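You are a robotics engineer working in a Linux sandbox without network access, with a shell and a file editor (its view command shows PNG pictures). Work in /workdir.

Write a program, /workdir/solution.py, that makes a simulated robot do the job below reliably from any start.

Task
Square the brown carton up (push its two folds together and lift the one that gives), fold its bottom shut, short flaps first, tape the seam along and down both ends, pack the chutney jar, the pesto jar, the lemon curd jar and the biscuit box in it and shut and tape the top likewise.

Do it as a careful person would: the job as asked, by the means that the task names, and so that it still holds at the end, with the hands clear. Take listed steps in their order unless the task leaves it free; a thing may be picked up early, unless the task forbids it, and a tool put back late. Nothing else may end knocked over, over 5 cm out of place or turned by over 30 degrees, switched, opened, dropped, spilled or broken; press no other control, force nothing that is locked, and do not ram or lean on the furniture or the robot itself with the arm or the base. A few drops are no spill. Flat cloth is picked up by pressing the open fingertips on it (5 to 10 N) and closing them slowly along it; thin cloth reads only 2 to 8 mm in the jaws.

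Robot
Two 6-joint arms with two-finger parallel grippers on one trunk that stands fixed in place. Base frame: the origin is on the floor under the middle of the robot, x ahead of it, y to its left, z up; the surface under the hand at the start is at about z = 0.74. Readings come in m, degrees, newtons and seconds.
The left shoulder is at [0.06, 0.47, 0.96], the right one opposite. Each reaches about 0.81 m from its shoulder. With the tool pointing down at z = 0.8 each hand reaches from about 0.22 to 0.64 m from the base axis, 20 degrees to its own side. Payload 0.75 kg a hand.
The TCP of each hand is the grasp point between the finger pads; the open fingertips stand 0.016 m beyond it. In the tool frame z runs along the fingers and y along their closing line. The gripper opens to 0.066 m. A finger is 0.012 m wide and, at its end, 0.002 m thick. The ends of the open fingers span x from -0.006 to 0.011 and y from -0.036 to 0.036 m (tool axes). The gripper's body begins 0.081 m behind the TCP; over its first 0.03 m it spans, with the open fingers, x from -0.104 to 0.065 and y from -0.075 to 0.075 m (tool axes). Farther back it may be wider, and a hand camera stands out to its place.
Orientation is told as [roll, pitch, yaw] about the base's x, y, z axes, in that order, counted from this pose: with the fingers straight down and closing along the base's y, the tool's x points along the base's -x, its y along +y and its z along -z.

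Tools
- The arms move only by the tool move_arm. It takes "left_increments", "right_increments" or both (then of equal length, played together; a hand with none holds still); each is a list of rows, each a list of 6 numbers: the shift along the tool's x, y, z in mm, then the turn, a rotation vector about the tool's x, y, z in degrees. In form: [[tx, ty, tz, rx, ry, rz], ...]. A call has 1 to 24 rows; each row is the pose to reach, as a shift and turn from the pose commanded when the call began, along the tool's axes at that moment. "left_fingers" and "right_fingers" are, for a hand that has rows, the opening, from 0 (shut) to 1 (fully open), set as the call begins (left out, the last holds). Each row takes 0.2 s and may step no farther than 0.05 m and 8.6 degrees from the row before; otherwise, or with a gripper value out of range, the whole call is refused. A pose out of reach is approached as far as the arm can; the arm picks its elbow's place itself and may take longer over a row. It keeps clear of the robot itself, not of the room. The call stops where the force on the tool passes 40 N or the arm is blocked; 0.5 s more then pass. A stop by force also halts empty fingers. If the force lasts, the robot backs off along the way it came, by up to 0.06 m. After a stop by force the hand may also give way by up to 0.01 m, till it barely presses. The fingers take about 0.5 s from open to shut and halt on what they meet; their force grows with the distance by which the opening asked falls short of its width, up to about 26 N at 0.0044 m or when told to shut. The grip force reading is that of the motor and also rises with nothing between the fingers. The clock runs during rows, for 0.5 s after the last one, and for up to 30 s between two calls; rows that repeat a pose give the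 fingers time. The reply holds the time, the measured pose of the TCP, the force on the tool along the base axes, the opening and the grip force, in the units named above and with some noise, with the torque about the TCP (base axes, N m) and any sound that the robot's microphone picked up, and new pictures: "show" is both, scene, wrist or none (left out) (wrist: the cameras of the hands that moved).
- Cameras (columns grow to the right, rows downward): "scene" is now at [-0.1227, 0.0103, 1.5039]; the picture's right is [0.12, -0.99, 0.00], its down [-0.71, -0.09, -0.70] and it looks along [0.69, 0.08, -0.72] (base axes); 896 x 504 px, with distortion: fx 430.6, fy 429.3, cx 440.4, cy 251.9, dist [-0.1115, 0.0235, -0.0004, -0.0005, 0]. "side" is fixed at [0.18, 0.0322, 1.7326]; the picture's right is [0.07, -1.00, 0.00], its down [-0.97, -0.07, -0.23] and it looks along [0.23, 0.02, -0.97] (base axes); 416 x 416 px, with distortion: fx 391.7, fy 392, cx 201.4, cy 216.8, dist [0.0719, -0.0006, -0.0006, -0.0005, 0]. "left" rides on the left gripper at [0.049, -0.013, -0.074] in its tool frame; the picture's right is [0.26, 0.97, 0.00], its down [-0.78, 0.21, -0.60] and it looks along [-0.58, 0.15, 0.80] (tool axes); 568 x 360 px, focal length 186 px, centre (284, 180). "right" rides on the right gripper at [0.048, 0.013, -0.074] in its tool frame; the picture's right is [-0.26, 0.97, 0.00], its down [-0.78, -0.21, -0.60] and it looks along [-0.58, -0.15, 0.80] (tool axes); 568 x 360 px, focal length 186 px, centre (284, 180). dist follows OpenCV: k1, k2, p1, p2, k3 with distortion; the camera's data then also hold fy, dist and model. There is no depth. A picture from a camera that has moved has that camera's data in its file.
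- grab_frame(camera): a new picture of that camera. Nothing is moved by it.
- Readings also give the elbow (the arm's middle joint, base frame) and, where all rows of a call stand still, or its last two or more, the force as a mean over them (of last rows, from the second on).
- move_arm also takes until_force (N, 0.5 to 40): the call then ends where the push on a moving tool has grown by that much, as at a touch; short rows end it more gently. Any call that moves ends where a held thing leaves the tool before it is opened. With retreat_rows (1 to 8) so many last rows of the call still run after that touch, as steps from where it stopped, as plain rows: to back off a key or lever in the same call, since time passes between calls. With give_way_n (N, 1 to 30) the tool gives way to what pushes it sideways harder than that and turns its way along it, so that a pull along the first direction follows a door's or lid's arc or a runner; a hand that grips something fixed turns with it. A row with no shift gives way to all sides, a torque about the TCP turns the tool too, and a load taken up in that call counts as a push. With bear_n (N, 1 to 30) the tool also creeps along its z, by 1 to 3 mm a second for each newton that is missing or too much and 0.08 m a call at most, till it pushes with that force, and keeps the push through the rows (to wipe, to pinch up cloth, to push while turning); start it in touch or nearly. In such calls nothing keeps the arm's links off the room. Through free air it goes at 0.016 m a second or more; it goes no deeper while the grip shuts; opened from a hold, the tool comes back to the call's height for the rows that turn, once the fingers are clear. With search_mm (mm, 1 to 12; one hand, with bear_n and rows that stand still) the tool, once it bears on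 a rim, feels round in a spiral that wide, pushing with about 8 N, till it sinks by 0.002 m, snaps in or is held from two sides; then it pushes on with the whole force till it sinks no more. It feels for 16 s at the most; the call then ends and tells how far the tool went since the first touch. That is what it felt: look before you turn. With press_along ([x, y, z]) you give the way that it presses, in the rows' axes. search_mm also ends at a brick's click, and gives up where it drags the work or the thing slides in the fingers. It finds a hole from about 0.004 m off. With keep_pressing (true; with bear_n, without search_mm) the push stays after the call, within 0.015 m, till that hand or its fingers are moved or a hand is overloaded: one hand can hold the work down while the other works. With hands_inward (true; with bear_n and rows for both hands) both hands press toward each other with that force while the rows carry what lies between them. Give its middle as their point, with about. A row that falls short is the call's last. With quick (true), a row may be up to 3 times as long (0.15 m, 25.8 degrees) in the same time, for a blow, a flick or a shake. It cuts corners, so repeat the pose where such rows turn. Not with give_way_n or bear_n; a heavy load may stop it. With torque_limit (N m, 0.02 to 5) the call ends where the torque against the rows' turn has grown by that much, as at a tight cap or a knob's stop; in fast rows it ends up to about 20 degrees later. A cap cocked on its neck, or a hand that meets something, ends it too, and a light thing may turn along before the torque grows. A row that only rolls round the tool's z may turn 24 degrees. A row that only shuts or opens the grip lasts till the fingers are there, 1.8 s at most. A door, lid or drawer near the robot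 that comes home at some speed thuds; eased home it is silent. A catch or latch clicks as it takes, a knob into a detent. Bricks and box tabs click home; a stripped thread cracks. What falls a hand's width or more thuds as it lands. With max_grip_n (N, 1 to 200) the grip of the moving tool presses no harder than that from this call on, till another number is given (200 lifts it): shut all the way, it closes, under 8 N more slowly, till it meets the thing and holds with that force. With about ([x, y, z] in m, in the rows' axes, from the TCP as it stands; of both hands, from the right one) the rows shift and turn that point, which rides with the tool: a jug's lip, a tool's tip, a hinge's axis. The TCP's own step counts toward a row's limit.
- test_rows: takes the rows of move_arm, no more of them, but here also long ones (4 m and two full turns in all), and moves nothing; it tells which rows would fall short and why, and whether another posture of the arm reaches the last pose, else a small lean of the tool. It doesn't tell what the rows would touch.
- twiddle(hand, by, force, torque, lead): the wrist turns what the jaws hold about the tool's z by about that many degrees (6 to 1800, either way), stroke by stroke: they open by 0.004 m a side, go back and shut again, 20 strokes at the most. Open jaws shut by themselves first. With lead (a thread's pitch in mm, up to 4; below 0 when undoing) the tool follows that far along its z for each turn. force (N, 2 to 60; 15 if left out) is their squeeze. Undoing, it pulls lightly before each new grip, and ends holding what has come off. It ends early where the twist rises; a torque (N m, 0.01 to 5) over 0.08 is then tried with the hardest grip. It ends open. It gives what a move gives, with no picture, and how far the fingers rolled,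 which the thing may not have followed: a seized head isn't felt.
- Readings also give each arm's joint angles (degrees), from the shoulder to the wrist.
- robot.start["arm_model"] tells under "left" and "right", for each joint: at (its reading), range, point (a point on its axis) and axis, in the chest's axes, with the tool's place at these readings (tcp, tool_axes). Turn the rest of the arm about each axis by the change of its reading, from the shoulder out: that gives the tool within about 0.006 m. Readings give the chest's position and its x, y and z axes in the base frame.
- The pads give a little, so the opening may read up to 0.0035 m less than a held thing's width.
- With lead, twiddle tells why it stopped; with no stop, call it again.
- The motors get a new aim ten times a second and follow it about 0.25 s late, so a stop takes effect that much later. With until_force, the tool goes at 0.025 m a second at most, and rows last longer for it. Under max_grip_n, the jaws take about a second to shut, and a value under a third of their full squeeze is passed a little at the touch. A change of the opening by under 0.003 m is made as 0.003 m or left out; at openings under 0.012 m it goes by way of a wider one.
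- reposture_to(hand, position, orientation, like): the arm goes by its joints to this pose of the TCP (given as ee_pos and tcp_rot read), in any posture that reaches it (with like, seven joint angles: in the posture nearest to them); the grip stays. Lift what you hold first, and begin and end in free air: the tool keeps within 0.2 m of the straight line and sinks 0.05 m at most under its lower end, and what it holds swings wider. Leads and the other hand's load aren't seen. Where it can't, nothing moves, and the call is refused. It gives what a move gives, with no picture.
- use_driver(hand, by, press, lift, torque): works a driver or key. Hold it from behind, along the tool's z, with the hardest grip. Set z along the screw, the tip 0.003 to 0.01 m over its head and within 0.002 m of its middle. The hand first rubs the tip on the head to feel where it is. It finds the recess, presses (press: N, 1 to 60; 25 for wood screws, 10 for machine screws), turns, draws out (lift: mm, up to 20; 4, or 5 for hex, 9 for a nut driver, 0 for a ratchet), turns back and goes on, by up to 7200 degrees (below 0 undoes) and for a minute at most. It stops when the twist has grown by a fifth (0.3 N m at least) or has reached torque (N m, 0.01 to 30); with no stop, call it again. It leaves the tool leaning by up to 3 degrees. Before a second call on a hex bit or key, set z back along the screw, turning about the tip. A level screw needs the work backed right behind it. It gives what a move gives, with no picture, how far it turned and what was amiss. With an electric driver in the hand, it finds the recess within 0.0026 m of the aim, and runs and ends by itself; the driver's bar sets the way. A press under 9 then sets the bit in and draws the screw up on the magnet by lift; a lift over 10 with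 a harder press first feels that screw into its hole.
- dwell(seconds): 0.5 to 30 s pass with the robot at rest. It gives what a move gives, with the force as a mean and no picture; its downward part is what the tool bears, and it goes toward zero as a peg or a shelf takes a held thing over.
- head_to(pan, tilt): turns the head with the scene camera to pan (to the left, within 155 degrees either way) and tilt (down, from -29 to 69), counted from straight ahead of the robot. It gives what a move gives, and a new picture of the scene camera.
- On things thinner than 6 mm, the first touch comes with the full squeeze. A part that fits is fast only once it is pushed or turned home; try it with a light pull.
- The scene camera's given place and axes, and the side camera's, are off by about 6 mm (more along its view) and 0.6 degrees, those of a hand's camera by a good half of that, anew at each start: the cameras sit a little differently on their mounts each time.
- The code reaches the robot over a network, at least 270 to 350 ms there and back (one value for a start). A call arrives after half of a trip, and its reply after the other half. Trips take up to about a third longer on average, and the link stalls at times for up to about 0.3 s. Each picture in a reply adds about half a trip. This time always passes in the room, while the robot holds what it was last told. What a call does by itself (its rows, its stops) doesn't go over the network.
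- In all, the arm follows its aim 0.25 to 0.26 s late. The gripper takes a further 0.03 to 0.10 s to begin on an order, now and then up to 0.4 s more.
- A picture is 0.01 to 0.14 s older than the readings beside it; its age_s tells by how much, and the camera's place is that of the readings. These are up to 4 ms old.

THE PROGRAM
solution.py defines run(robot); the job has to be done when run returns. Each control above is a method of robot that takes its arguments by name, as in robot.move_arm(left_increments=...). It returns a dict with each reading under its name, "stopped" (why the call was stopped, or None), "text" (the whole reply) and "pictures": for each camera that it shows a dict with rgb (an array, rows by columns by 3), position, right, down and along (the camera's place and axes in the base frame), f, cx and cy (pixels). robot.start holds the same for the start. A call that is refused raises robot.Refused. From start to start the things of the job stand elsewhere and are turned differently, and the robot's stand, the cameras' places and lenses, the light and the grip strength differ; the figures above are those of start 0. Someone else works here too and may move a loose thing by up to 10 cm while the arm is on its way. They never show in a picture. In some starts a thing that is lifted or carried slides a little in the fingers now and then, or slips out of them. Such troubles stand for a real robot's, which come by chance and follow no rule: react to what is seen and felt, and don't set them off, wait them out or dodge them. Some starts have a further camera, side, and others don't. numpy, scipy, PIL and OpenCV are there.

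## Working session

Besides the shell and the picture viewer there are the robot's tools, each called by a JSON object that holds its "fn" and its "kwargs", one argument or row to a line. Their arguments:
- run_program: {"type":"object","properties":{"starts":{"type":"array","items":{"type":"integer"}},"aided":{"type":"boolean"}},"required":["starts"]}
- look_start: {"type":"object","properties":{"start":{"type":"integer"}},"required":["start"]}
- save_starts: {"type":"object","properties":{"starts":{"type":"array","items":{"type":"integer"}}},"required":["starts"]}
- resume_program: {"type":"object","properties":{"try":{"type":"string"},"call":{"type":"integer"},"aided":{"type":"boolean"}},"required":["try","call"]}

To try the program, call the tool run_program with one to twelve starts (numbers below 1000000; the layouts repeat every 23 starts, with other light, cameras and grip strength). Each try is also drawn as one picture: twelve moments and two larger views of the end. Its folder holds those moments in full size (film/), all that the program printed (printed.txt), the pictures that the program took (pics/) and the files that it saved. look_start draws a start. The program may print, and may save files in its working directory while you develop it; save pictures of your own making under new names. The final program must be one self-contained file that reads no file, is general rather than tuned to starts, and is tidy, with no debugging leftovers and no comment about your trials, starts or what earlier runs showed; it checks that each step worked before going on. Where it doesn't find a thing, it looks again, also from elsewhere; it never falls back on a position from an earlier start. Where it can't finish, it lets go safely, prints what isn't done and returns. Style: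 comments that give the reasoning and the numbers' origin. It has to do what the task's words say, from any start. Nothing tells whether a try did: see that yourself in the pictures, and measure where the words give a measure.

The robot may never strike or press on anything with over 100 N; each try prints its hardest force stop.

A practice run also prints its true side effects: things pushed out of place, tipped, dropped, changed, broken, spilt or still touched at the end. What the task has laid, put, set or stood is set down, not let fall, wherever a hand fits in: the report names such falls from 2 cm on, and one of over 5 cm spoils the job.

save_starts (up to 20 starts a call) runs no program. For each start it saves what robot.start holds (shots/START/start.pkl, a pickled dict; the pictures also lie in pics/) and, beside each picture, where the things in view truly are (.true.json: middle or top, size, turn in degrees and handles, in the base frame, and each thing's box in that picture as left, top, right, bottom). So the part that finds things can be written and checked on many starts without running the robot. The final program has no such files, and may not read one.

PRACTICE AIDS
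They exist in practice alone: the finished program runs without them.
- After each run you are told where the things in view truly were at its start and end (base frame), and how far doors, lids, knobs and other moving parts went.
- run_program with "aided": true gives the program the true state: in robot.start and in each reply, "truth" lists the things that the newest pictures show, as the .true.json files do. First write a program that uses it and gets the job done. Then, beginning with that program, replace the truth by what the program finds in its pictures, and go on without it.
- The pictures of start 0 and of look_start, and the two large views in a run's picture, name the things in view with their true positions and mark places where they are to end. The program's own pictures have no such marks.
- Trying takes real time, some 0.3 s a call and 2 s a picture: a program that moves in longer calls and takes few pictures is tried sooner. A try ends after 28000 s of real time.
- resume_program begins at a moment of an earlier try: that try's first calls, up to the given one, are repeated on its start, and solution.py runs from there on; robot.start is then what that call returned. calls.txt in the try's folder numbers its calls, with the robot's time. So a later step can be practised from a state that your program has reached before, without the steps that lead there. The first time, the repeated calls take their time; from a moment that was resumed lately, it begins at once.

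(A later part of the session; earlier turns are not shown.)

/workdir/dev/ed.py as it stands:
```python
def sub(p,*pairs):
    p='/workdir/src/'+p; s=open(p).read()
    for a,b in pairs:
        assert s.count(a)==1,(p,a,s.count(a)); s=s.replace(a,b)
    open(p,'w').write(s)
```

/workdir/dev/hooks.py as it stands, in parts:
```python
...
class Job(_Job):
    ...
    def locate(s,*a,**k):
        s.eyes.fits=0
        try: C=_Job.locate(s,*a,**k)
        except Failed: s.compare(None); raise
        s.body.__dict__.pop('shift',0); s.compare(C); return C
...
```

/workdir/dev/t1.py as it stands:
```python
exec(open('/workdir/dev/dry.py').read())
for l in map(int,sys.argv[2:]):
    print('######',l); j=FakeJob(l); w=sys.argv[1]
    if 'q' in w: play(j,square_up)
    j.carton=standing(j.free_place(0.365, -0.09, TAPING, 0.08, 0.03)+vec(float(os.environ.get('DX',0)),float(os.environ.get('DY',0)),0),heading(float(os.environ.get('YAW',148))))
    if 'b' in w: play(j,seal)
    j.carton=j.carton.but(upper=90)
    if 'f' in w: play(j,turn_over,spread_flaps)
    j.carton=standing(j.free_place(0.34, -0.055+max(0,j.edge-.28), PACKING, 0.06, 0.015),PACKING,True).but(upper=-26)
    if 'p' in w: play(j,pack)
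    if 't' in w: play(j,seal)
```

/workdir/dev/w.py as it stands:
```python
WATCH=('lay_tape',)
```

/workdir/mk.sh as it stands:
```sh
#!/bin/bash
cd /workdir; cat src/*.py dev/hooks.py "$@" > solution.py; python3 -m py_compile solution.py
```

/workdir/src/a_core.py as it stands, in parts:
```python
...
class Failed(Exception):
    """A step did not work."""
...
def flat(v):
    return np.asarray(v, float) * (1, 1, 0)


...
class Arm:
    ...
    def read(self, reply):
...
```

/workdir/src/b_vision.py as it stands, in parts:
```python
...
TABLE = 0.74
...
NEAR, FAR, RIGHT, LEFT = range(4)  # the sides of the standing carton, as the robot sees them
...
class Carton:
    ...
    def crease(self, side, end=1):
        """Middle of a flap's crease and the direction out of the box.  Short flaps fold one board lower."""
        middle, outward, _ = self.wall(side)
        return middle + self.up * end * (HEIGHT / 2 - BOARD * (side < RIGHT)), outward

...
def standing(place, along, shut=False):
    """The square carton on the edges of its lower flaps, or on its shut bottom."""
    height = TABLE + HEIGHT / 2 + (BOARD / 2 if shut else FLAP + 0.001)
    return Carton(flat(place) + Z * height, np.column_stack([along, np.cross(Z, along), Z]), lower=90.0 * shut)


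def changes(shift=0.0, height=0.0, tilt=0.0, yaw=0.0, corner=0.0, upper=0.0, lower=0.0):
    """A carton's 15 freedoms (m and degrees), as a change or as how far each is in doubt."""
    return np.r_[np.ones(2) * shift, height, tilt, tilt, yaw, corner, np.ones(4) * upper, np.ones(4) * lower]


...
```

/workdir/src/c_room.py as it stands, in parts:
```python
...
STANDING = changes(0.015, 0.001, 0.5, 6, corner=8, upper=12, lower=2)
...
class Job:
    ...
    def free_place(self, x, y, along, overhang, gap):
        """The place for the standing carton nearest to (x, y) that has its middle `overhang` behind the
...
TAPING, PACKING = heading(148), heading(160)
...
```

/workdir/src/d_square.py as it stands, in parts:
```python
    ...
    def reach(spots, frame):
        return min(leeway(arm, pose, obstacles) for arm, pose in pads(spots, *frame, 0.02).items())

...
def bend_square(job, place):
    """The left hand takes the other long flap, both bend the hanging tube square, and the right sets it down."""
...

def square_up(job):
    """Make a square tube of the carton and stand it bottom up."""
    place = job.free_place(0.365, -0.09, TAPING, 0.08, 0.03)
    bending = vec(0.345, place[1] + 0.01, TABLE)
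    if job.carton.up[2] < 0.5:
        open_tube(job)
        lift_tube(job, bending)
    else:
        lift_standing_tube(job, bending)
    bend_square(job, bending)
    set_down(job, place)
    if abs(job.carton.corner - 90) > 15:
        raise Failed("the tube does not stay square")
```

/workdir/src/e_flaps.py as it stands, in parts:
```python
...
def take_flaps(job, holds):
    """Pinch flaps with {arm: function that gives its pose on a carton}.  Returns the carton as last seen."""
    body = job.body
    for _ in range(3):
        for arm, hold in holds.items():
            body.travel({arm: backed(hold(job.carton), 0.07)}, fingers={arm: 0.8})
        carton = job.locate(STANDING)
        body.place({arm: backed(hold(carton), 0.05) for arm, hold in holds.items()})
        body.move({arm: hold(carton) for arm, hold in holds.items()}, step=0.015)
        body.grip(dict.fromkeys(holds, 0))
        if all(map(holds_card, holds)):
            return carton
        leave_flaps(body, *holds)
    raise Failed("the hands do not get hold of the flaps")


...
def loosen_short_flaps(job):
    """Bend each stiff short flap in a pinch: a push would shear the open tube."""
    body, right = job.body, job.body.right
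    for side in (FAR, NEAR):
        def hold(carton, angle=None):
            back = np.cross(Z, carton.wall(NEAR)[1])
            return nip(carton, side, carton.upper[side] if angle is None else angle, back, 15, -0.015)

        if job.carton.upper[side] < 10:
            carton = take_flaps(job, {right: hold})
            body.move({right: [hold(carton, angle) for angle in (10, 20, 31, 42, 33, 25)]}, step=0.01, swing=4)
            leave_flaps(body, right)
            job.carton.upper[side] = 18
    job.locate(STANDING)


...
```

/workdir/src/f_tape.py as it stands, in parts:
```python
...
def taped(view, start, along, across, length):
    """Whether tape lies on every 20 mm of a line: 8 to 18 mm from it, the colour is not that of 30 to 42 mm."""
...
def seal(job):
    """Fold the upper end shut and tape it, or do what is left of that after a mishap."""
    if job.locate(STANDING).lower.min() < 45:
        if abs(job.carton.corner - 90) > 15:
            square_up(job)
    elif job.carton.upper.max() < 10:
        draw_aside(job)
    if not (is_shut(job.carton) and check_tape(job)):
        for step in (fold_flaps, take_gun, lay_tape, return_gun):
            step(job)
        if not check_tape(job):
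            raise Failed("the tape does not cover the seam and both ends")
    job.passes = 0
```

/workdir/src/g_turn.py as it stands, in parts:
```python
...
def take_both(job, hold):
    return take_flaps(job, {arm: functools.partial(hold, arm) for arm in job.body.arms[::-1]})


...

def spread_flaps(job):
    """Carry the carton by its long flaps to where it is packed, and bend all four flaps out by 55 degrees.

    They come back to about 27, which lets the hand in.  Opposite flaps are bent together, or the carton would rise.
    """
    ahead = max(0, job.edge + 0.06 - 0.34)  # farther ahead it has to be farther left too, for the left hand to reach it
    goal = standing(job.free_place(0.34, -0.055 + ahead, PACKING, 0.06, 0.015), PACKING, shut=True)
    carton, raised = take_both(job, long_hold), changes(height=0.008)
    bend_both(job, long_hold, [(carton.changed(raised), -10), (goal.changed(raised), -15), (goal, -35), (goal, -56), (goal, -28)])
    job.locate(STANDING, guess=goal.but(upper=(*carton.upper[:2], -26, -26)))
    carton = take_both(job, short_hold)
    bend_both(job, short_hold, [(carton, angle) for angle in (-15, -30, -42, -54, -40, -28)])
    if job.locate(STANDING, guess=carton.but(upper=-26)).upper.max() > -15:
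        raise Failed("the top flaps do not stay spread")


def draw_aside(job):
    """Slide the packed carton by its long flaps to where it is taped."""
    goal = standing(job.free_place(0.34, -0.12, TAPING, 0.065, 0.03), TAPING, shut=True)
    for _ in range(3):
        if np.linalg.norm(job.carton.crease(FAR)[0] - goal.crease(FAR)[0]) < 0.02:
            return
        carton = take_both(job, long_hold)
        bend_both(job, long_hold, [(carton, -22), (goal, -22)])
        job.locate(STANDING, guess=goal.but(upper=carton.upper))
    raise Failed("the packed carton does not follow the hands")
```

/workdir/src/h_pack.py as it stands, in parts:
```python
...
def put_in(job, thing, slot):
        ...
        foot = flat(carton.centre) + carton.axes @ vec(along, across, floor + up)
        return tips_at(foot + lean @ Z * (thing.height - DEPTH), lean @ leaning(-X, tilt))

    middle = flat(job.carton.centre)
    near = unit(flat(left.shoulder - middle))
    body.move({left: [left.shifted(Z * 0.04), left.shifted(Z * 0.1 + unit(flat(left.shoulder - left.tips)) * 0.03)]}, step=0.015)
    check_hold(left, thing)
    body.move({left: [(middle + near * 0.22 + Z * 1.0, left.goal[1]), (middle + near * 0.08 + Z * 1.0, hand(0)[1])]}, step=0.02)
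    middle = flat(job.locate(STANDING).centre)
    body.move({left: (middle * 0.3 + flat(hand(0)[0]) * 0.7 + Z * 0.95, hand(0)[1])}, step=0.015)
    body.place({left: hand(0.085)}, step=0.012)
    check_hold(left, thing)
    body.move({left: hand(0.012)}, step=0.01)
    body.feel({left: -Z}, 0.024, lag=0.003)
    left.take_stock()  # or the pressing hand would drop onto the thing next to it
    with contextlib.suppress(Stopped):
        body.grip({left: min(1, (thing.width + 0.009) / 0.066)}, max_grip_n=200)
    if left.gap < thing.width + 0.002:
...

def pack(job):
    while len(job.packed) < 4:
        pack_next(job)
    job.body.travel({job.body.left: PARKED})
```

```bash
cd /workdir && python3 - <<'E'
exec(open('/workdir/dev/ed.py').read())
sub('e_flaps.py',("""        if job.carton.upper[side] < 10:
            carton = take_flaps""","""        if job.carton.upper[side] < 30:
            carton = take_flaps"""))
sub('d_square.py',('''def square_up(job):
    """Make a square tube of the carton and stand it bottom up."""
    place = job.free_place(0.365, -0.09, TAPING, 0.08, 0.03)
''','''def bottom_up(job):
    """The carton as it is to stand while its bottom is shut."""
    return standing(job.free_place(0.365, -0.09, TAPING, 0.08, 0.03), TAPING)


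def astray(carton, goal):
    return max(np.linalg.norm(flat(carton.crease(end)[0] - goal.crease(end)[0])) for end in (NEAR, FAR))


def square_up(job):
    """Make a square tube of the carton and stand it bottom up."""
    place = flat(bottom_up(job).centre) + Z * TABLE
'''),("""    bend_square(job, bending)
    set_down""","""    if job.carton.upper[FAR] < 30:  # folded short flaps would be in the way
        bend_square(job, bending)
    set_down"""))
sub('f_tape.py',("""    if job.locate(STANDING).lower.min() < 45:
        if abs(job.carton.corner - 90) > 15:
            square_up(job)
    elif job.carton.upper.max() < 10:
        draw_aside(job)
""","""    carton = job.locate(STANDING)
    if carton.lower.min() < 45:
        if carton.upper[RIGHT] < 25 and (abs(carton.corner - 90) > 15 or astray(carton, bottom_up(job)) > 0.035):
            square_up(job)
    elif carton.upper.max() < 10:
        draw_to(job, standing(job.free_place(0.34, -0.12, TAPING, 0.065, 0.03), TAPING, shut=True))
"""))
sub('g_turn.py',('''def spread_flaps(job):''','''def for_packing(job):
    """The carton as it is to stand for packing: where it has to be farther ahead, it is farther left too, in reach."""
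    ahead = max(0, job.edge + 0.06 - 0.34)
    return standing(job.free_place(0.34, -0.055 + ahead, PACKING, 0.06, 0.015), PACKING, shut=True)


def spread_flaps(job):'''),("""    ahead = max(0, job.edge + 0.06 - 0.34)  # farther ahead it has to be farther left too, for the left hand to reach it
    goal = standing(job.free_place(0.34, -0.055 + ahead, PACKING, 0.06, 0.015), PACKING, shut=True)
    carton, raised = take_both(job, long_hold), changes(height=0.008)
""","""    goal, raised = for_packing(job), changes(height=0.008)
    carton = take_both(job, long_hold)
"""),('''def draw_aside(job):
    """Slide the packed carton by its long flaps to where it is taped."""
    goal = standing(job.free_place(0.34, -0.12, TAPING, 0.065, 0.03), TAPING, shut=True)
    for _ in range(3):
        if np.linalg.norm(job.carton.crease(FAR)[0] - goal.crease(FAR)[0]) < 0.02:
''','''def draw_to(job, goal):
    """Slide the upright carton by its spread long flaps till it stands like `goal`."""
    for _ in range(4):
        if astray(job.carton, goal) < 0.025:
'''),("the packed carton does not follow the hands","the carton does not follow the hands"))
sub('h_pack.py',("""    middle = flat(job.locate(STANDING).centre)
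""","""    if astray(job.locate(STANDING), for_packing(job)) > 0.03:
        raise Failed("the carton has been moved")
    middle = flat(job.carton.centre)
"""),("""def pack(job):
""","""def pack(job):
    draw_to(job, for_packing(job))
"""))
E
grep -n "draw_aside" src/*.py dev/*.py; sed -n 1,125p src/b_vision.py
```

```text
# ----------------------------------------------------------------------------
# The carton: a parallelogram of four walls with a flap at either end of each.
# ----------------------------------------------------------------------------
TABLE = 0.74
LENGTH, WIDTH, HEIGHT, FLAP, BOARD = 0.2, 0.15, 0.101, 0.074, 0.0035
NEAR, FAR, RIGHT, LEFT = range(4)  # the sides of the standing carton, as the robot sees them
SLOT = 0.003  # a flap is this much shorter than its wall at either end


class Carton:
    """`axes` are the long walls' direction, the one across them and the tube's axis.

    `corner` is the angle between the walls, 90 being square.  `upper` and `lower` hold the flaps'
    angles, by side: 0 in line with the wall, 90 shut.
    """

    def __init__(self, centre, axes, corner=90.0, upper=0.0, lower=0.0):
        self.centre, self.axes, self.corner = centre, axes, corner
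        self.upper, self.lower = np.ones(4) * upper, np.ones(4) * lower
        self.along, self.side, self.up = axes.T

    def changed(self, by):
        """by: as changes() gives it.  A change of the corner leaves the left wall where it is."""
        axes, corner = spin(by[3:6]) @ self.axes, self.corner + by[6]
        centre = self.centre + by[:3] + axes @ (heading(corner) - heading(self.corner)) * WIDTH / 2
        return Carton(centre, axes, corner, self.upper + by[7:11], self.lower + by[11:])

    def but(self, **parts):
        return Carton(**{name: getattr(self, name) for name in ("centre", "axes", "corner", "upper", "lower")} | parts)

    def carried(self, start, end):
        """The carton after the hand that holds it has gone from the pose `start` to the pose `end`."""
        change = end[1] @ start[1].T
        return self.but(centre=end[0] + change @ (self.centre - start[0]), axes=change @ self.axes)

    @property
    def mouth(self):
        """The middle between the upper short flaps' creases."""
        return self.centre + self.up * (HEIGHT / 2 - BOARD)

    @property
    def lid(self):
        """The middle of the shut upper flaps' outer face."""
        return self.centre + self.up * (HEIGHT + BOARD) / 2

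    def wall(self, side):
        """Middle of the board, outward direction and half the length of a wall."""
        short = self.axes @ heading(self.corner)
        offset, outward, half = ((self.along * LENGTH / 2, np.cross(short, self.up), WIDTH / 2) if side < RIGHT
                                 else (short * WIDTH / 2, self.side, LENGTH / 2))
        sign = -1 if side % 2 else 1
        return self.centre + (offset + outward * BOARD / 2) * sign, outward * sign, half

    def crease(self, side, end=1):
        """Middle of a flap's crease and the direction out of the box.  Short flaps fold one board lower."""
        middle, outward, _ = self.wall(side)
        return middle + self.up * end * (HEIGHT / 2 - BOARD * (side < RIGHT)), outward

    def boards(self):
        """Middles, axes (length, height, thickness) and half sizes of the twelve boards."""
        middles, axes, halves = [], [], []
        for side in range(4):
            middle, outward, half = self.wall(side)
            length = np.cross(self.up, outward)
            middles.append(middle)
            axes.append([length, self.up, outward])
            halves.append([half, HEIGHT / 2 - BOARD * (side < RIGHT), BOARD / 2])
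            for end, angle in ((1, self.upper[side]), (-1, self.lower[side])):
                s, c = np.sin(np.radians(angle)), np.cos(np.radians(angle))
                flap = self.up * end * c - outward * s
                middles.append(middle + self.up * end * halves[side * 3][1] + flap * (FLAP / 2 + 0.001))
                axes.append([length, flap, outward * c + self.up * end * s])
                halves.append([half - SLOT, FLAP / 2, BOARD / 2])
        return np.array(middles), np.array(axes), np.array(halves)


def lying(origin, across, corner=2.0):
    """The carton on its left wall, whose middle is over `origin`; at 2 degrees it is flat, as it comes."""
    axes = np.column_stack([across, Z, np.cross(across, Z)])
    return Carton(flat(origin) + Z * (TABLE + BOARD) + axes @ heading(corner) * WIDTH / 2, axes, corner)


def standing(place, along, shut=False):
    """The square carton on the edges of its lower flaps, or on its shut bottom."""
    height = TABLE + HEIGHT / 2 + (BOARD / 2 if shut else FLAP + 0.001)
    return Carton(flat(place) + Z * height, np.column_stack([along, np.cross(Z, along), Z]), lower=90.0 * shut)


def changes(shift=0.0, height=0.0, tilt=0.0, yaw=0.0, corner=0.0, upper=0.0, lower=0.0):
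    """A carton's 15 freedoms (m and degrees), as a change or as how far each is in doubt."""
    return np.r_[np.ones(2) * shift, height, tilt, tilt, yaw, corner, np.ones(4) * upper, np.ones(4) * lower]


def board_points(boards, which, local):
    middles, axes, halves = boards
    return middles[which] + np.einsum("nij,ni->nj", axes[which], local * halves[which])


def first_hit(boards, eye, rays):
    """In lengths of each ray, where it first meets a board; infinite if nowhere."""
    middles, axes, halves = boards
    start = np.einsum("bij,bj->bi", axes, eye - middles)
    slope = np.einsum("bij,nj->nbi", axes, rays) + 1e-12
    ends = (-halves - start) / slope, (halves - start) / slope
    enter, leave = np.minimum(*ends).max(2), np.maximum(*ends).min(2)
    return np.where((enter < leave) & (enter > 0), enter, np.inf).min(1)


# ----------------------------------------------------------------------------
# Pictures.
# ----------------------------------------------------------------------------
class View:
    """One picture, with its camera's pose: `axes` has the picture's right, down and along as columns."""

    def __init__(self, picture, camera, arm=None):
        self.camera, self.arm, self.joints = camera, arm, arm and arm.told_joints
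        rgb = cv2.GaussianBlur(np.asarray(picture["rgb"], np.float32), (0, 0), 0.7)
        # Table and walls are nearly white: scaled to a grey of 180, they take out cast and exposure.
        pale = rgb[(rgb[..., 2] > 100) & (rgb[..., 0] < 1.45 * rgb[..., 2])]
        self.rgb = rgb * 180 / (np.median(pale, 0) if len(pale) > 3000 else np.float32((185, 172, 152)))
        self.focus = vec(picture["f"], picture.get("fy", picture["f"]))
        self.middle = vec(picture["cx"], picture["cy"]) - 0.5
        self.lens = vec(*picture.get("dist", [0] * 5))
```

```bash
cd /workdir && ./mk.sh dev/x.py dev/w.py && python3 dev/t1.py qbfpt 7 | grep -E "==|FAIL" ; rm -rf old/src_122; cp -r src old/src_122
```

```text
== square_up done t 131
== seal done t 418
== turn_over done t 465
== spread_flaps done t 517
== pack done t 703
== seal done t 994
```

{"fn": "run_program", "kwargs": {
  "starts": [52,57,47,10,22,71,73,76,77,78,84,85],
  "aided": true
}}

```text
start 52: the program ran to its end; ended at 1984 s after 1041 calls; force stops 0; side effects: none; picture: runs/122_start52/film.png
truly, at the start (base frame, m): brown carton middle [0.491, -0.074, 0.742], turned -82.0 degrees; chutney jar middle [0.434, 0.15, 0.778], turned -102.0 degrees; brown carton inside top [0.447, -0.081, 0.818], turned -82.0 degrees; pesto jar middle [0.514, 0.145, 0.778], turned -93.0 degrees; lemon curd jar middle [0.594, 0.14, 0.778], turned -84.0 degrees; biscuit box middle [0.673, 0.135, 0.774], turned -94.0 degrees; brown carton left bottom flap middle [0.404, -0.062, 0.748], turned to 0.0 degrees (shut 90.0, open 0.0); brown carton front bottom flap middle [0.403, -0.087, 0.742], turned to 0.0 degrees (shut 90.0, open 0.0); brown carton left wall middle [0.488, -0.05, 0.748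], turned to 2.0 degrees (shut 90.0, open 0.0); brown carton back bottom flap middle [0.425, -0.236, 0.751], turned to 0.0 degrees (shut 90.0, open 0.0); brown carton back wall middle [0.513, -0.223, 0.751], turned to 178.0 degrees (shut 90.0, open 0.0); pantry tray middle [0.562, 0.142, 0.746], turned -94.0 degrees; brown carton left top flap middle [0.572, -0.037, 0.748], turned to 0.0 degrees (shut 90.0, open 0.0); brown carton front top flap middle [0.579, -0.061, 0.742], turned to 0.0 degrees (shut 90.0, open 0.0); brown carton back top flap middle [0.601, -0.21, 0.751], turned to 0.0 degrees (shut 90.0, open 0.0); yellow napkin middle [0.521, 0.499, 0.742], its own corners [[0.7, 0.323, 0.74], [0.7, 0.677, 0.74], [0.34, 0.673, 0.74], [0.34, 0.324, 0.74]], 100% lying open
truly, at the end (base frame, m): brown carton middle [0.4, -0.048, 0.792], turned -31.0 degrees; chutney jar middle [0.424, -0.138, 0.782], turned -128.0 degrees; brown carton inside top [0.36, -0.114, 0.748], turned -31.0 degrees; pesto jar middle [0.359, -0.157, 0.781], turned 167.0 degrees; lemon curd jar middle [0.292, -0.123, 0.782], turned 174.0 degrees; biscuit box middle [0.365, -0.081, 0.776], turned -119.0 degrees; brown carton back top flap middle [0.341, -0.157, 0.866], turned to 52.7 degrees (shut 90.0, open 0.0); brown carton right top flap middle [0.416, -0.15, 0.84], turned to 88.7 degrees (shut 90.0, open 0.0); brown carton front top flap middle [0.384, -0.074, 0.866], turned to 52.9 degrees (shut 90.0, open 0.0); brown carton back wall middle [0.325, -0.183, 0.792], turned to 92.3 degrees (shut 90.0, open 0.0); brown carton left top flap middle [0.309, -0.081, 0.84], turned to 88.7 degrees (shut 90.0, open 0.0); brown carton left wall middle [0.275, -0.063, 0.792], turned to 87.7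 degrees (shut 90.0, open 0.0); brown carton back bottom flap middle [0.345, -0.15, 0.742], turned to 90.0 degrees (shut 90.0, open 0.0); brown carton left bottom flap middle [0.309, -0.081, 0.745], turned to 89.7 degrees (shut 90.0, open 0.0); brown carton front bottom flap middle [0.38, -0.081, 0.742], turned to 90.0 degrees (shut 90.0, open 0.0)
truly, parts that move: brown carton left bottom flap turns from 90 (shut) to 0 (open) degrees: 0 at the start, -2.2 to 96.4 on the way, 89.7 at the end; brown carton front bottom flap turns from 90 (shut) to 0 (open) degrees: 0 at the start, -56.3 to 90.3 on the way, 90 at the end; brown carton left wall turns from 90 (shut) to 0 (open) degrees: 2 at the start, 2 to 135 on the way, 87.7 at the end; brown carton back bottom flap turns from 90 (shut) to 0 (open) degrees: 0 at the start, -11.9 to 90.3 on the way, 90 at the end; brown carton back wall turns from 90 (shut) to 0 (open) degrees: 178 at the start, 45 to 178 on the way, 92.3 at the end; brown carton left top flap turns from 90 (shut) to 0 (open) degrees: 0 at the start, -30.8 to 107.6 on the way, 88.7 at the end; brown carton front top flap turns from 90 (shut) to 0 (open) degrees: 0 at the start, -49.7 to 90.3 on the way, 52.9 at the end; brown carton back top flap turns from 90 (shut) to 0 (open) degrees: 0 at the start, -50.1 to 90.3 on the way, 52.7 at the end
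While packing: the left hand has no proper hold of what it is to pack.
While shutting and taping the top: the right hand does not get hold of the tape gun.
While shutting and taping the top: the right hand does not get hold of the tape gun.
While shutting and taping the top: the right hand does not get hold of the tape gun.
While shutting and taping the top: the right hand does not get hold of the tape gun.
NOT DONE shutting and taping the top

start 57: the program ran to its end; ended at 1097 s after 606 calls; force stops 0; side effects: none; picture: runs/122_start57/film.png
truly, at the start (base frame, m): brown carton middle [0.383, -0.242, 0.742], turned -79.0 degrees; chutney jar middle [0.519, 0.029, 0.778], turned 49.0 degrees; brown carton inside top [0.339, -0.25, 0.818], turned -79.0 degrees; pesto jar middle [0.452, 0.073, 0.778], turned 58.0 degrees; lemon curd jar middle [0.385, 0.117, 0.778], turned 67.0 degrees; biscuit box middle [0.319, 0.161, 0.774], turned 57.0 degrees; pantry tray middle [0.412, 0.1, 0.746], turned 57.0 degrees; brown carton back wall middle [0.41, -0.389, 0.751], turned to 178.0 degrees (shut 90.0, open 0.0); brown carton back top flap middle [0.498, -0.373, 0.751], turned to 0.0 degrees (shut 90.0, open 0.0); brown carton back bottom flap middle [0.323, -0.406, 0.751], turned to 0.0 degrees (shut 90.0, open 0.0); brown carton left wall middle [0.378, -0.217, 0.748], turned to 2.0 degrees (shut 90.0, open 0.0); brown carton front top flap middle [0.47, -0.226, 0.742], turned to 0.0 degrees (shut 90.0, open 0.0); brown carton left top flap middle [0.462, -0.202, 0.748], turned to 0.0 degrees (shut 90.0, open 0.0); brown carton front bottom flap middle [0.296, -0.258, 0.742], turned to 0.0 degrees (shut 90.0, open 0.0); brown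 carton left bottom flap middle [0.295, -0.233, 0.748], turned to 0.0 degrees (shut 90.0, open 0.0); red tape gun middle [0.468, -0.591, 0.769], turned 21.0 degrees
truly, at the end (base frame, m): brown carton middle [0.374, -0.019, 0.866], turned 147.0 degrees; chutney jar middle [0.525, 0.042, 0.778], turned 51.0 degrees; brown carton inside top [0.332, -0.084, 0.911], turned 147.0 degrees; pesto jar middle [0.457, 0.084, 0.778], turned 60.0 degrees; lemon curd jar middle [0.388, 0.125, 0.778], turned 69.0 degrees; biscuit box middle [0.32, 0.166, 0.774], turned 59.0 degrees; brown carton back bottom flap middle [0.302, -0.119, 0.94], turned to 52.8 degrees (shut 90.0, open 0.0); brown carton left bottom flap middle [0.384, -0.116, 0.914], turned to 88.7 degrees (shut 90.0, open 0.0); brown carton back wall middle [0.285, -0.145, 0.866], turned to 92.3 degrees (shut 90.0, open 0.0); brown carton front bottom flap middle [0.358, -0.045, 0.94], turned to 52.7 degrees (shut 90.0, open 0.0); brown carton left wall middle [0.415, -0.138, 0.866], turned to 87.7 degrees (shut 90.0, open 0.0); brown carton back top flap middle [0.286, -0.144, 0.778], turned to 1.4 degrees (shut 90.0, open 0.0); brown carton left top flap middle [0.415, -0.139, 0.782], turned to -1.0 degrees (shut 90.0, open 0.0); pantry tray middle [0.416, 0.109, 0.746], turned 59.0 degrees; brown carton front top flap middle [0.374, -0.02, 0.778], turned to 0.4 degrees (shut 90.0, open 0.0); yellow napkin middle [0.421, 0.449, 0.742], its own corners [[0.6, 0.273, 0.74], [0.601, 0.626, 0.74], [0.24, 0.623, 0.74], [0.24, 0.274, 0.74]], 100% lying open
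truly, parts that move: brown carton back wall turns from 90 (shut) to 0 (open) degrees: 178 at the start, 45 to 178 on the way, 92.3 at the end; brown carton back top flap turns from 90 (shut) to 0 (open) degrees: 0 at the start, -1.4 to 3.8 on the way, 1.4 at the end; brown carton back bottom flap turns from 90 (shut) to 0 (open) degrees: 0 at the start, -13 to 90.3 on the way, 52.8 at the end; brown carton left wall turns from 90 (shut) to 0 (open) degrees: 2 at the start, 2 to 135 on the way, 87.7 at the end; brown carton front top flap turns from 90 (shut) to 0 (open) degrees: 0 at the start, -2 to 4 on the way, 0.4 at the end; brown carton left top flap turns from 90 (shut) to 0 (open) degrees: 0 at the start, -1.4 to 0 on the way, -1 at the end; brown carton front bottom flap turns from 90 (shut) to 0 (open) degrees: 0 at the start, -54.8 to 90.3 on the way, 52.7 at the end; brown carton left bottom flap turns from 90 (shut) to 0 (open) degrees: 0 at the start, -1.8 to 97.3 on the way, 88.7 at the end
While shutting and taping the bottom: the right hand does not get hold of the tape gun.
While shutting and taping the bottom: the right hand does not get hold of the tape gun.
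While shutting and taping the bottom: the right hand does not get hold of the tape gun.
While shutting and taping the bottom: the right hand does not get hold of the tape gun.
NOT DONE shutting and taping the bottom

start 47: the program ran to its end; ended at 1189 s after 628 calls; force stops 0; side effects: none; picture: runs/122_start47/film.png
truly, at the start (base frame, m): brown carton middle [0.42, -0.156, 0.742], turned -81.0 degrees; chutney jar middle [0.479, 0.147, 0.778], turned -77.0 degrees; brown carton inside top [0.376, -0.163, 0.818], turned -81.0 degrees; pesto jar middle [0.554, 0.175, 0.778], turned -68.0 degrees; lemon curd jar middle [0.629, 0.203, 0.778], turned -59.0 degrees; biscuit box middle [0.704, 0.231, 0.774], turned -69.0 degrees; brown carton left bottom flap middle [0.332, -0.145, 0.748], turned to 0.0 degrees (shut 90.0, open 0.0); brown carton front bottom flap middle [0.333, -0.171, 0.742], turned to 0.0 degrees (shut 90.0, open 0.0); brown carton left wall middle [0.416, -0.131, 0.748], turned to 2.0 degrees (shut 90.0, open 0.0); brown carton left top flap middle [0.5, -0.117, 0.748], turned to 0.0 degrees (shut 90.0, open 0.0); brown carton front top flap middle [0.508, -0.142, 0.742], turned to 0.0 degrees (shut 90.0, open 0.0); brown carton back bottom flap middle [0.357, -0.319, 0.751], turned to 0.0 degrees (shut 90.0, open 0.0); brown carton back wall middle [0.445, -0.304, 0.751], turned to 178.0 degrees (shut 90.0, open 0.0); brown carton back top flap middle [0.533, -0.289, 0.751], turned to 0.0 degrees (shut 90.0, open 0.0); yellow napkin middle [0.471, 0.499, 0.742], its own corners [[0.65, 0.323, 0.74], [0.651, 0.676, 0.74], [0.29, 0.673, 0.74], [0.29, 0.324, 0.74]], 100% lying open
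truly, at the end (base frame, m): brown carton middle [0.359, -0.029, 0.866], turned 157.0 degrees; chutney jar middle [0.479, 0.147, 0.778], turned -77.0 degrees; brown carton inside top [0.33, -0.1, 0.911], turned 157.0 degrees; pesto jar middle [0.554, 0.175, 0.778], turned -68.0 degrees; lemon curd jar middle [0.629, 0.203, 0.778], turned -59.0 degrees; biscuit box middle [0.704, 0.231, 0.774], turned -69.0 degrees; brown carton back bottom flap middle [0.307, -0.141, 0.94], turned to 52.8 degrees (shut 90.0, open 0.0); brown carton left bottom flap middle [0.387, -0.122, 0.914], turned to 88.7 degrees (shut 90.0, open 0.0); brown carton back wall middle [0.295, -0.169, 0.866], turned to 92.3 degrees (shut 90.0, open 0.0); brown carton right bottom flap middle [0.268, -0.076, 0.914], turned to 88.7 degrees (shut 90.0, open 0.0); brown carton front bottom flap middle [0.348, -0.057, 0.94], turned to 52.7 degrees (shut 90.0, open 0.0); brown carton left wall middle [0.421, -0.138, 0.866], turned to 87.7 degrees (shut 90.0, open 0.0); brown carton back top flap middle [0.295, -0.168, 0.778], turned to 1.3 degrees (shut 90.0, open 0.0); brown carton left top flap middle [0.422, -0.138, 0.782], turned to -0.9 degrees (shut 90.0, open 0.0); brown carton front top flap middle [0.359, -0.029, 0.778], turned to 0.4 degrees (shut 90.0, open 0.0); yellow napkin middle [0.471, 0.499, 0.742], its own corners [[0.65, 0.323, 0.74], [0.651, 0.676, 0.74], [0.29, 0.673, 0.74], [0.29, 0.324, 0.74]], 100% lying open
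truly, parts that move: brown carton left bottom flap turns from 90 (shut) to 0 (open) degrees: 0 at the start, -1.6 to 96.2 on the way, 88.7 at the end; brown carton front bottom flap turns from 90 (shut) to 0 (open) degrees: 0 at the start, -56.5 to 90.3 on the way, 52.7 at the end; brown carton left wall turns from 90 (shut) to 0 (open) degrees: 2 at the start, 2 to 135 on the way, 87.7 at the end; brown carton left top flap turns from 90 (shut) to 0 (open) degrees: 0 at the start, -1.4 to 0.2 on the way, -0.9 at the end; brown carton front top flap turns from 90 (shut) to 0 (open) degrees: 0 at the start, -3.7 to 3.9 on the way, 0.4 at the end; brown carton back bottom flap turns from 90 (shut) to 0 (open) degrees: 0 at the start, -12.6 to 90.3 on the way, 52.8 at the end; brown carton back wall turns from 90 (shut) to 0 (open) degrees: 178 at the start, 45 to 178 on the way, 92.3 at the end; brown carton back top flap turns from 90 (shut) to 0 (open) degrees: 0 at the start, -1.7 to 5.4 on the way, 1.3 at the end
While shutting and taping the bottom: the right hand does not get hold of the tape gun.
While shutting and taping the bottom: the right hand does not get hold of the tape gun.
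While shutting and taping the bottom: the right hand does not get hold of the tape gun.
While shutting and taping the bottom: the right hand does not get hold of the tape gun.
NOT DONE shutting and taping the bottom

start 10: the program ran to its end; ended at 1257 s after 695 calls; force stops 0; side effects: none; picture: runs/122_start10/film.png
truly, at the start (base frame, m): brown carton middle [0.502, -0.125, 0.742], turned -86.0 degrees; chutney jar middle [0.419, 0.081, 0.778], turned -93.0 degrees; brown carton inside top [0.458, -0.129, 0.818], turned -86.0 degrees; pesto jar middle [0.498, 0.088, 0.778], turned -84.0 degrees; lemon curd jar middle [0.578, 0.096, 0.778], turned -75.0 degrees; biscuit box middle [0.658, 0.103, 0.774], turned -85.0 degrees; brown carton back bottom flap middle [0.425, -0.281, 0.751], turned to 0.0 degrees (shut 90.0, open 0.0); brown carton front bottom flap middle [0.414, -0.132, 0.742], turned to 0.0 degrees (shut 90.0, open 0.0); brown carton left bottom flap middle [0.416, -0.107, 0.748], turned to 0.0 degrees (shut 90.0, open 0.0); brown carton back wall middle [0.513, -0.275, 0.751], turned to 178.0 degrees (shut 90.0, open 0.0); brown carton left wall middle [0.5, -0.1, 0.748], turned to 2.0 degrees (shut 90.0, open 0.0); brown carton back top flap middle [0.602, -0.268, 0.751], turned to 0.0 degrees (shut 90.0, open 0.0); brown carton left top flap middle [0.585, -0.094, 0.748], turned to 0.0 degrees (shut 90.0, open 0.0); brown carton front top flap middle [0.591, -0.119, 0.742], turned to 0.0 degrees (shut 90.0, open 0.0); yellow napkin middle [0.521, 0.449, 0.742], its own corners [[0.7, 0.273, 0.74], [0.701, 0.626, 0.74], [0.34, 0.623, 0.74], [0.34, 0.274, 0.74]], 100% lying open; pantry tray middle [0.546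, 0.093, 0.746], turned -85.0 degrees
truly, at the end (base frame, m): brown carton middle [0.388, 0.002, 0.792], turned -23.0 degrees; chutney jar middle [0.423, -0.078, 0.782], turned -86.0 degrees; brown carton inside top [0.358, -0.069, 0.748], turned -23.0 degrees; pesto jar middle [0.365, -0.114, 0.781], turned -168.0 degrees; lemon curd jar middle [0.297, -0.081, 0.782], turned -164.0 degrees; biscuit box middle [0.658, 0.103, 0.774], turned -85.0 degrees; brown carton back top flap middle [0.329, -0.155, 0.878], turned to -22.0 degrees (shut 90.0, open 0.0); brown carton right top flap middle [0.468, -0.114, 0.875], turned to -21.5 degrees (shut 90.0, open 0.0); brown carton back wall middle [0.334, -0.142, 0.792], turned to 92.6 degrees (shut 90.0, open 0.0); brown carton left top flap middle [0.254, -0.026, 0.875], turned to -21.7 degrees (shut 90.0, open 0.0); brown carton front top flap middle [0.393, 0.015, 0.878], turned to -22.0 degrees (shut 90.0, open 0.0); brown carton right wall middle [0.455, -0.109, 0.792], turned to 87.4 degrees (shut 90.0, open 0.0); brown carton left wall middle [0.267, -0.031, 0.792], turned to 87.4 degrees (shut 90.0, open 0.0); brown carton back bottom flap middle [0.349, -0.107, 0.742], turned to 90.1 degrees (shut 90.0, open 0.0); brown carton right bottom flap middle [0.419, -0.096, 0.745], turned to 89.7 degrees (shut 90.0, open 0.0); brown carton left bottom flap middle [0.303, -0.044, 0.745], turned to 89.7 degrees (shut 90.0, open 0.0)
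truly, parts that move: brown carton back bottom flap turns from 90 (shut) to 0 (open) degrees: 0 at the start, -11.5 to 90.3 on the way, 90.1 at the end; brown carton front bottom flap turns from 90 (shut) to 0 (open) degrees: 0 at the start, -55.1 to 90.3 on the way, 90.1 at the end; brown carton left bottom flap turns from 90 (shut) to 0 (open) degrees: 0 at the start, -1.2 to 96 on the way, 89.7 at the end; brown carton back wall turns from 90 (shut) to 0 (open) degrees: 178 at the start, 45 to 178 on the way, 92.6 at the end; brown carton left wall turns from 90 (shut) to 0 (open) degrees: 2 at the start, 2 to 135 on the way, 87.4 at the end; brown carton back top flap turns from 90 (shut) to 0 (open) degrees: 0 at the start, -45 to 3.4 on the way, -22 at the end; brown carton left top flap turns from 90 (shut) to 0 (open) degrees: 0 at the start, -30.9 to 0 on the way, -21.7 at the end; brown carton front top flap turns from 90 (shut) to 0 (open) degrees: 0 at the start, -45.2 to 4.3 on the way, -22 at the end
While packing: not all things to pack are to be seen.
While packing: not all things to pack are to be seen.
While packing: not all things to pack are to be seen.
While packing: not all things to pack are to be seen.
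NOT DONE packing

start 22: the program ran to its end; ended at 1179 s after 624 calls; force stops 0; side effects: none; picture: runs/122_start22/film.png
truly, at the start (base frame, m): chutney jar middle [0.396, 0.125, 0.778], turned -95.0 degrees; brown carton inside top [0.454, -0.12, 0.818], turned -115.0 degrees; pesto jar middle [0.476, 0.128, 0.778], turned -86.0 degrees; lemon curd jar middle [0.556, 0.132, 0.778], turned -77.0 degrees; biscuit box middle [0.636, 0.136, 0.774], turned -87.0 degrees; brown carton back bottom flap middle [0.349, -0.237, 0.751], turned to 0.0 degrees (shut 90.0, open 0.0); pantry tray middle [0.524, 0.131, 0.746], turned -87.0 degrees; brown carton front bottom flap middle [0.414, -0.102, 0.742], turned to 0.0 degrees (shut 90.0, open 0.0); brown carton left bottom flap middle [0.428, -0.08, 0.748], turned to 0.0 degrees (shut 90.0, open 0.0); brown carton back wall middle [0.43, -0.275, 0.751], turned to 178.0 degrees (shut 90.0, open 0.0); brown carton left wall middle [0.505, -0.117, 0.748], turned to 2.0 degrees (shut 90.0, open 0.0)
truly, at the end (base frame, m): brown carton middle [0.378, -0.029, 0.866], turned 151.0 degrees; chutney jar middle [0.396, 0.125, 0.778], turned -95.0 degrees; brown carton inside top [0.341, -0.096, 0.911], turned 151.0 degrees; pesto jar middle [0.476, 0.128, 0.778], turned -86.0 degrees; lemon curd jar middle [0.556, 0.132, 0.778], turned -77.0 degrees; biscuit box middle [0.636, 0.136, 0.774], turned -87.0 degrees; brown carton back bottom flap middle [0.314, -0.134, 0.94], turned to 52.9 degrees (shut 90.0, open 0.0); brown carton back wall middle [0.299, -0.161, 0.866], turned to 92.4 degrees (shut 90.0, open 0.0); brown carton left bottom flap middle [0.395, -0.124, 0.914], turned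 to 88.7 degrees (shut 90.0, open 0.0); brown carton front bottom flap middle [0.363, -0.056, 0.94], turned to 52.8 degrees (shut 90.0, open 0.0); brown carton left wall middle [0.428, -0.144, 0.866], turned to 87.6 degrees (shut 90.0, open 0.0); brown carton back top flap middle [0.3, -0.16, 0.778], turned to 1.4 degrees (shut 90.0, open 0.0); brown carton left top flap middle [0.428, -0.144, 0.782], turned to -1.0 degrees (shut 90.0, open 0.0); brown carton front top flap middle [0.378, -0.029, 0.778], turned to 0.1 degrees (shut 90.0, open 0.0); pantry tray middle [0.524, 0.131, 0.746], turned -87.0 degrees; yellow napkin middle [0.471, 0.499, 0.742], its own corners [[0.65, 0.323, 0.74], [0.651, 0.676, 0.74], [0.29, 0.673, 0.74], [0.29, 0.324, 0.74]], 100% lying open
truly, parts that move: brown carton back bottom flap turns from 90 (shut) to 0 (open) degrees: 0 at the start, -12.5 to 90.4 on the way, 52.9 at the end; brown carton front bottom flap turns from 90 (shut) to 0 (open) degrees: 0 at the start, -55.1 to 90.3 on the way, 52.8 at the end; brown carton left bottom flap turns from 90 (shut) to 0 (open) degrees: 0 at the start, -2.4 to 98.7 on the way, 88.7 at the end; brown carton back wall turns from 90 (shut) to 0 (open) degrees: 178 at the start, 45 to 178 on the way, 92.4 at the end; brown carton left wall turns from 90 (shut) to 0 (open) degrees: 2 at the start, 2 to 135 on the way, 87.6 at the end; brown carton back top flap turns from 90 (shut) to 0 (open) degrees: 0 at the start, -2.8 to 5.1 on the way, 1.4 at the end; brown carton front top flap turns from 90 (shut) to 0 (open) degrees: 0 at the start, -3.5 to 5.1 on the way, 0.1 at the end; brown carton left top flap turns from 90 (shut) to 0 (open) degrees: 0 at the start, -1.4 to 0 on the way, -1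 at the end
While shutting and taping the bottom: the right hand does not get hold of the tape gun.
While shutting and taping the bottom: the right hand does not get hold of the tape gun.
While shutting and taping the bottom: the right hand does not get hold of the tape gun.
While shutting and taping the bottom: the tape gun does not sit in the hand as it should.
NOT DONE shutting and taping the bottom

start 71: the program ran to its end; ended at 1169 s after 626 calls; force stops 0; side effects: none; picture: runs/122_start71/film.png
truly, at the start (base frame, m): brown carton middle [0.429, -0.182, 0.742], turned -73.0 degrees; chutney jar middle [0.392, 0.156, 0.778], turned -81.0 degrees; brown carton inside top [0.386, -0.195, 0.818], turned -73.0 degrees; pesto jar middle [0.468, 0.179, 0.778], turned -72.0 degrees; lemon curd jar middle [0.545, 0.202, 0.778], turned -63.0 degrees; biscuit box middle [0.622, 0.225, 0.774], turned -73.0 degrees; brown carton left bottom flap middle [0.34, -0.183, 0.748], turned to 0.0 degrees (shut 90.0, open 0.0); brown carton front bottom flap middle [0.344, -0.208, 0.742], turned to 0.0 degrees (shut 90.0, open 0.0); brown carton left wall middle [0.421, -0.158, 0.748], turned to 2.0 degrees (shut 90.0, open 0.0); brown carton back bottom flap middle [0.389, -0.351, 0.751], turned to 0.0 degrees (shut 90.0, open 0.0); brown carton left top flap middle [0.502, -0.132, 0.748], turned to 0.0 degrees (shut 90.0, open 0.0); brown carton back wall middle [0.473, -0.325, 0.751], turned to 178.0 degrees (shut 90.0, open 0.0); brown carton front top flap middle [0.513, -0.155, 0.742], turned to 0.0 degrees (shut 90.0, open 0.0); brown carton back top flap middle [0.558, -0.298, 0.751], turned to 0.0 degrees (shut 90.0, open 0.0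); pantry tray middle [0.514, 0.193, 0.746], turned -73.0 degrees; red tape gun middle [0.512, -0.488, 0.769], turned 6.0 degrees
truly, at the end (base frame, m): brown carton middle [0.367, -0.013, 0.866], turned 157.0 degrees; chutney jar middle [0.392, 0.156, 0.778], turned -81.0 degrees; brown carton inside top [0.337, -0.084, 0.911], turned 157.0 degrees; pesto jar middle [0.468, 0.179, 0.778], turned -72.0 degrees; lemon curd jar middle [0.545, 0.202, 0.778], turned -63.0 degrees; biscuit box middle [0.622, 0.225, 0.774], turned -73.0 degrees; brown carton back bottom flap middle [0.313, -0.124, 0.94], turned to 52.7 degrees (shut 90.0, open 0.0); brown carton back wall middle [0.301, -0.152, 0.866], turned to 92.3 degrees (shut 90.0, open 0.0); brown carton left bottom flap middle [0.393, -0.106, 0.914], turned to 88.7 degrees (shut 90.0, open 0.0); brown carton right bottom flap middle [0.275, -0.059, 0.914], turned to 88.7 degrees (shut 90.0, open 0.0); brown carton front bottom flap middle [0.355, -0.041, 0.94], turned to 52.7 degrees (shut 90.0, open 0.0); brown carton left wall middle [0.428, -0.123, 0.866], turned to 87.7 degrees (shut 90.0, open 0.0); brown carton back top flap middle [0.302, -0.151, 0.778], turned to 1.2 degrees (shut 90.0, open 0.0); brown carton left top flap middle [0.428, -0.123, 0.782], turned to -1.0 degrees (shut 90.0, open 0.0); brown carton front top flap middle [0.367, -0.013, 0.778], turned to 0.6 degrees (shut 90.0, open 0.0); pantry tray middle [0.514, 0.193, 0.746], turned -73.0 degrees
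truly, parts that move: brown carton left bottom flap turns from 90 (shut) to 0 (open) degrees: 0 at the start, -1.7 to 98.7 on the way, 88.7 at the end; brown carton front bottom flap turns from 90 (shut) to 0 (open) degrees: 0 at the start, -56.5 to 90.3 on the way, 52.7 at the end; brown carton left wall turns from 90 (shut) to 0 (open) degrees: 2 at the start, 2 to 135 on the way, 87.7 at the end; brown carton back bottom flap turns from 90 (shut) to 0 (open) degrees: 0 at the start, -12.3 to 90.3 on the way, 52.7 at the end; brown carton left top flap turns from 90 (shut) to 0 (open) degrees: 0 at the start, -1.3 to 0 on the way, -1 at the end; brown carton back wall turns from 90 (shut) to 0 (open) degrees: 178 at the start, 45 to 178 on the way, 92.3 at the end; brown carton front top flap turns from 90 (shut) to 0 (open) degrees: 0 at the start, -3.4 to 4.7 on the way, 0.6 at the end; brown carton back top flap turns from 90 (shut) to 0 (open) degrees: 0 at the start, -1.1 to 5.2 on the way, 1.2 at the end
While shutting and taping the bottom: the right hand does not get hold of the tape gun.
While shutting and taping the bottom: the right hand does not get hold of the tape gun.
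While shutting and taping the bottom: the right hand does not get hold of the tape gun.
While shutting and taping the bottom: the right hand does not get hold of the tape gun.
NOT DONE shutting and taping the bottom

start 73: the program ran to its end; ended at 1117 s after 621 calls; force stops 0; side effects: none; picture: runs/122_start73/film.png
truly, at the start (base frame, m): brown carton middle [0.502, -0.129, 0.742], turned -112.0 degrees; chutney jar middle [0.547, 0.175, 0.778], turned 80.0 degrees; brown carton inside top [0.461, -0.113, 0.818], turned -112.0 degrees; pesto jar middle [0.467, 0.178, 0.778], turned 89.0 degrees; lemon curd jar middle [0.387, 0.18, 0.778], turned 98.0 degrees; biscuit box middle [0.307, 0.183, 0.774], turned 88.0 degrees; pantry tray middle [0.419, 0.179, 0.746], turned 88.0 degrees; brown carton front bottom flap middle [0.42, -0.096, 0.742], turned to 0.0 degrees (shut 90.0, open 0.0); brown carton left bottom flap middle [0.433, -0.074, 0.748], turned to 0.0 degrees (shut 90.0, open 0.0); brown carton back bottom flap middle [0.363, -0.235, 0.751], turned to 0.0 degrees (shut 90.0, open 0.0); yellow napkin middle [0.471, 0.499, 0.742], its own corners [[0.65, 0.323, 0.74], [0.65, 0.677, 0.74], [0.29, 0.673, 0.74], [0.29, 0.324, 0.74]], 100% lying open; brown carton left wall middle [0.512, -0.106, 0.748], turned to 2.0 degrees (shut 90.0, open 0.0); brown carton back wall middle [0.446, -0.268, 0.751], turned to 178.0 degrees (shut 90.0, open 0.0)
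truly, at the end (base frame, m): brown carton middle [0.371, -0.027, 0.866], turned 153.0 degrees; chutney jar middle [0.547, 0.175, 0.778], turned 80.0 degrees; brown carton inside top [0.336, -0.095, 0.911], turned 153.0 degrees; pesto jar middle [0.467, 0.178, 0.778], turned 89.0 degrees; lemon curd jar middle [0.387, 0.18, 0.778], turned 98.0 degrees; biscuit box middle [0.307, 0.183, 0.774], turned 88.0 degrees; brown carton back bottom flap middle [0.31, -0.134, 0.94], turned to 52.8 degrees (shut 90.0, open 0.0); brown carton back wall middle [0.296, -0.161, 0.866], turned to 92.3 degrees (shut 90.0, open 0.0); brown carton left bottom flap middle [0.391, -0.121, 0.914], turned to 88.7 degrees (shut 90.0, open 0.0); brown carton right bottom flap middle [0.276, -0.067, 0.914], turned to 88.7 degrees (shut 90.0, open 0.0); brown carton front bottom flap middle [0.357, -0.054, 0.94], turned to 52.7 degrees (shut 90.0, open 0.0); brown carton left wall middle [0.424, -0.14, 0.866], turned to 87.7 degrees (shut 90.0, open 0.0); brown carton back top flap middle [0.297, -0.16, 0.778], turned to 1.4 degrees (shut 90.0, open 0.0); brown carton left top flap middle [0.425, -0.14, 0.782], turned to -1.0 degrees (shut 90.0, open 0.0); pantry tray middle [0.419, 0.179, 0.746], turned 88.0 degrees; brown carton front top flap middle [0.37, -0.027, 0.778], turned to 0.1 degrees (shut 90.0, open 0.0)
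truly, parts that move: brown carton front bottom flap turns from 90 (shut) to 0 (open) degrees: 0 at the start, -56.2 to 90.3 on the way, 52.7 at the end; brown carton left bottom flap turns from 90 (shut) to 0 (open) degrees: 0 at the start, -0.8 to 98 on the way, 88.7 at the end; brown carton back bottom flap turns from 90 (shut) to 0 (open) degrees: 0 at the start, -11.9 to 90.3 on the way, 52.8 at the end; brown carton left wall turns from 90 (shut) to 0 (open) degrees: 2 at the start, 2 to 135 on the way, 87.7 at the end; brown carton back wall turns from 90 (shut) to 0 (open) degrees: 178 at the start, 45 to 178 on the way, 92.3 at the end; brown carton back top flap turns from 90 (shut) to 0 (open) degrees: 0 at the start, -2.2 to 4.4 on the way, 1.4 at the end; brown carton left top flap turns from 90 (shut) to 0 (open) degrees: 0 at the start, -1.3 to 0 on the way, -1 at the end; brown carton front top flap turns from 90 (shut) to 0 (open) degrees: 0 at the start, -2.8 to 3.9 on the way, 0.1 at the end
While shutting and taping the bottom: the right hand does not get hold of the tape gun.
While shutting and taping the bottom: the right hand does not get hold of the tape gun.
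While shutting and taping the bottom: the right hand does not get hold of the tape gun.
While shutting and taping the bottom: the right hand does not get hold of the tape gun.
NOT DONE shutting and taping the bottom

start 76: the program ran to its end; ended at 1297 s after 634 calls; force stops 0; side effects: none; picture: runs/122_start76/film.png
truly, at the start (base frame, m): chutney jar middle [0.46, 0.131, 0.778], turned -90.0 degrees; brown carton inside top [0.426, -0.19, 0.818], turned -85.0 degrees; pesto jar middle [0.539, 0.142, 0.778], turned -81.0 degrees; lemon curd jar middle [0.619, 0.154, 0.778], turned -72.0 degrees; biscuit box middle [0.698, 0.165, 0.774], turned -82.0 degrees; brown carton left bottom flap middle [0.384, -0.169, 0.748], turned to 0.0 degrees (shut 90.0, open 0.0); brown carton front bottom flap middle [0.382, -0.194, 0.742], turned to 0.0 degrees (shut 90.0, open 0.0); brown carton left wall middle [0.468, -0.161, 0.748], turned to 2.0 degrees (shut 90.0, open 0.0); brown carton back bottom flap middle [0.394, -0.343, 0.751], turned to 0.0 degrees (shut 90.0, open 0.0); brown carton left top flap middle [0.553, -0.154, 0.748], turned to 0.0 degrees (shut 90.0, open 0.0); brown carton back wall middle [0.483, -0.336, 0.751], turned to 178.0 degrees (shut 90.0, open 0.0); brown carton front top flap middle [0.559, -0.179, 0.742], turned to 0.0 degrees (shut 90.0, open 0.0); brown carton back top flap middle [0.571, -0.328, 0.751], turned to 0.0 degrees (shut 90.0, open 0.0); yellow napkin middle [0.521, 0.449, 0.742], its own corners [[0.7, 0.273, 0.74], [0.701, 0.626, 0.74], [0.34, 0.623, 0.74], [0.34, 0.274, 0.74]], 100% lying open
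truly, at the end (base frame, m): brown carton middle [0.407, -0.032, 0.866], turned 158.0 degrees; chutney jar middle [0.46, 0.131, 0.778], turned -90.0 degrees; brown carton inside top [0.377, -0.103, 0.911], turned 158.0 degrees; pesto jar middle [0.539, 0.142, 0.778], turned -81.0 degrees; lemon curd jar middle [0.619, 0.154, 0.778], turned -72.0 degrees; biscuit box middle [0.698, 0.165, 0.774], turned -82.0 degrees; brown carton back bottom flap middle [0.354, -0.144, 0.94], turned to 52.7 degrees (shut 90.0, open 0.0); brown carton back wall middle [0.343, -0.172, 0.866], turned to 92.3 degrees (shut 90.0, open 0.0); brown carton left bottom flap middle [0.434, -0.125, 0.914], turned to 88.7 degrees (shut 90.0, open 0.0); brown carton front bottom flap middle [0.395, -0.06, 0.94], turned to 52.7 degrees (shut 90.0, open 0.0); brown carton left wall middle [0.469, -0.141, 0.866], turned to 87.7 degrees (shut 90.0, open 0.0); brown carton right wall middle [0.281, -0.063, 0.866], turned to 87.7 degrees (shut 90.0, open 0.0); brown carton back top flap middle [0.343, -0.171, 0.778], turned to 1.2 degrees (shut 90.0, open 0.0); brown carton left top flap middle [0.469, -0.141, 0.782], turned to -1.0 degrees (shut 90.0, open 0.0); brown carton front top flap middle [0.407, -0.033, 0.778], turned to 1.1 degrees (shut 90.0, open 0.0); yellow napkin middle [0.521, 0.449, 0.742], its own corners [[0.7, 0.273, 0.74], [0.701, 0.626, 0.74], [0.34, 0.623, 0.74], [0.34, 0.274, 0.74]], 100% lying open
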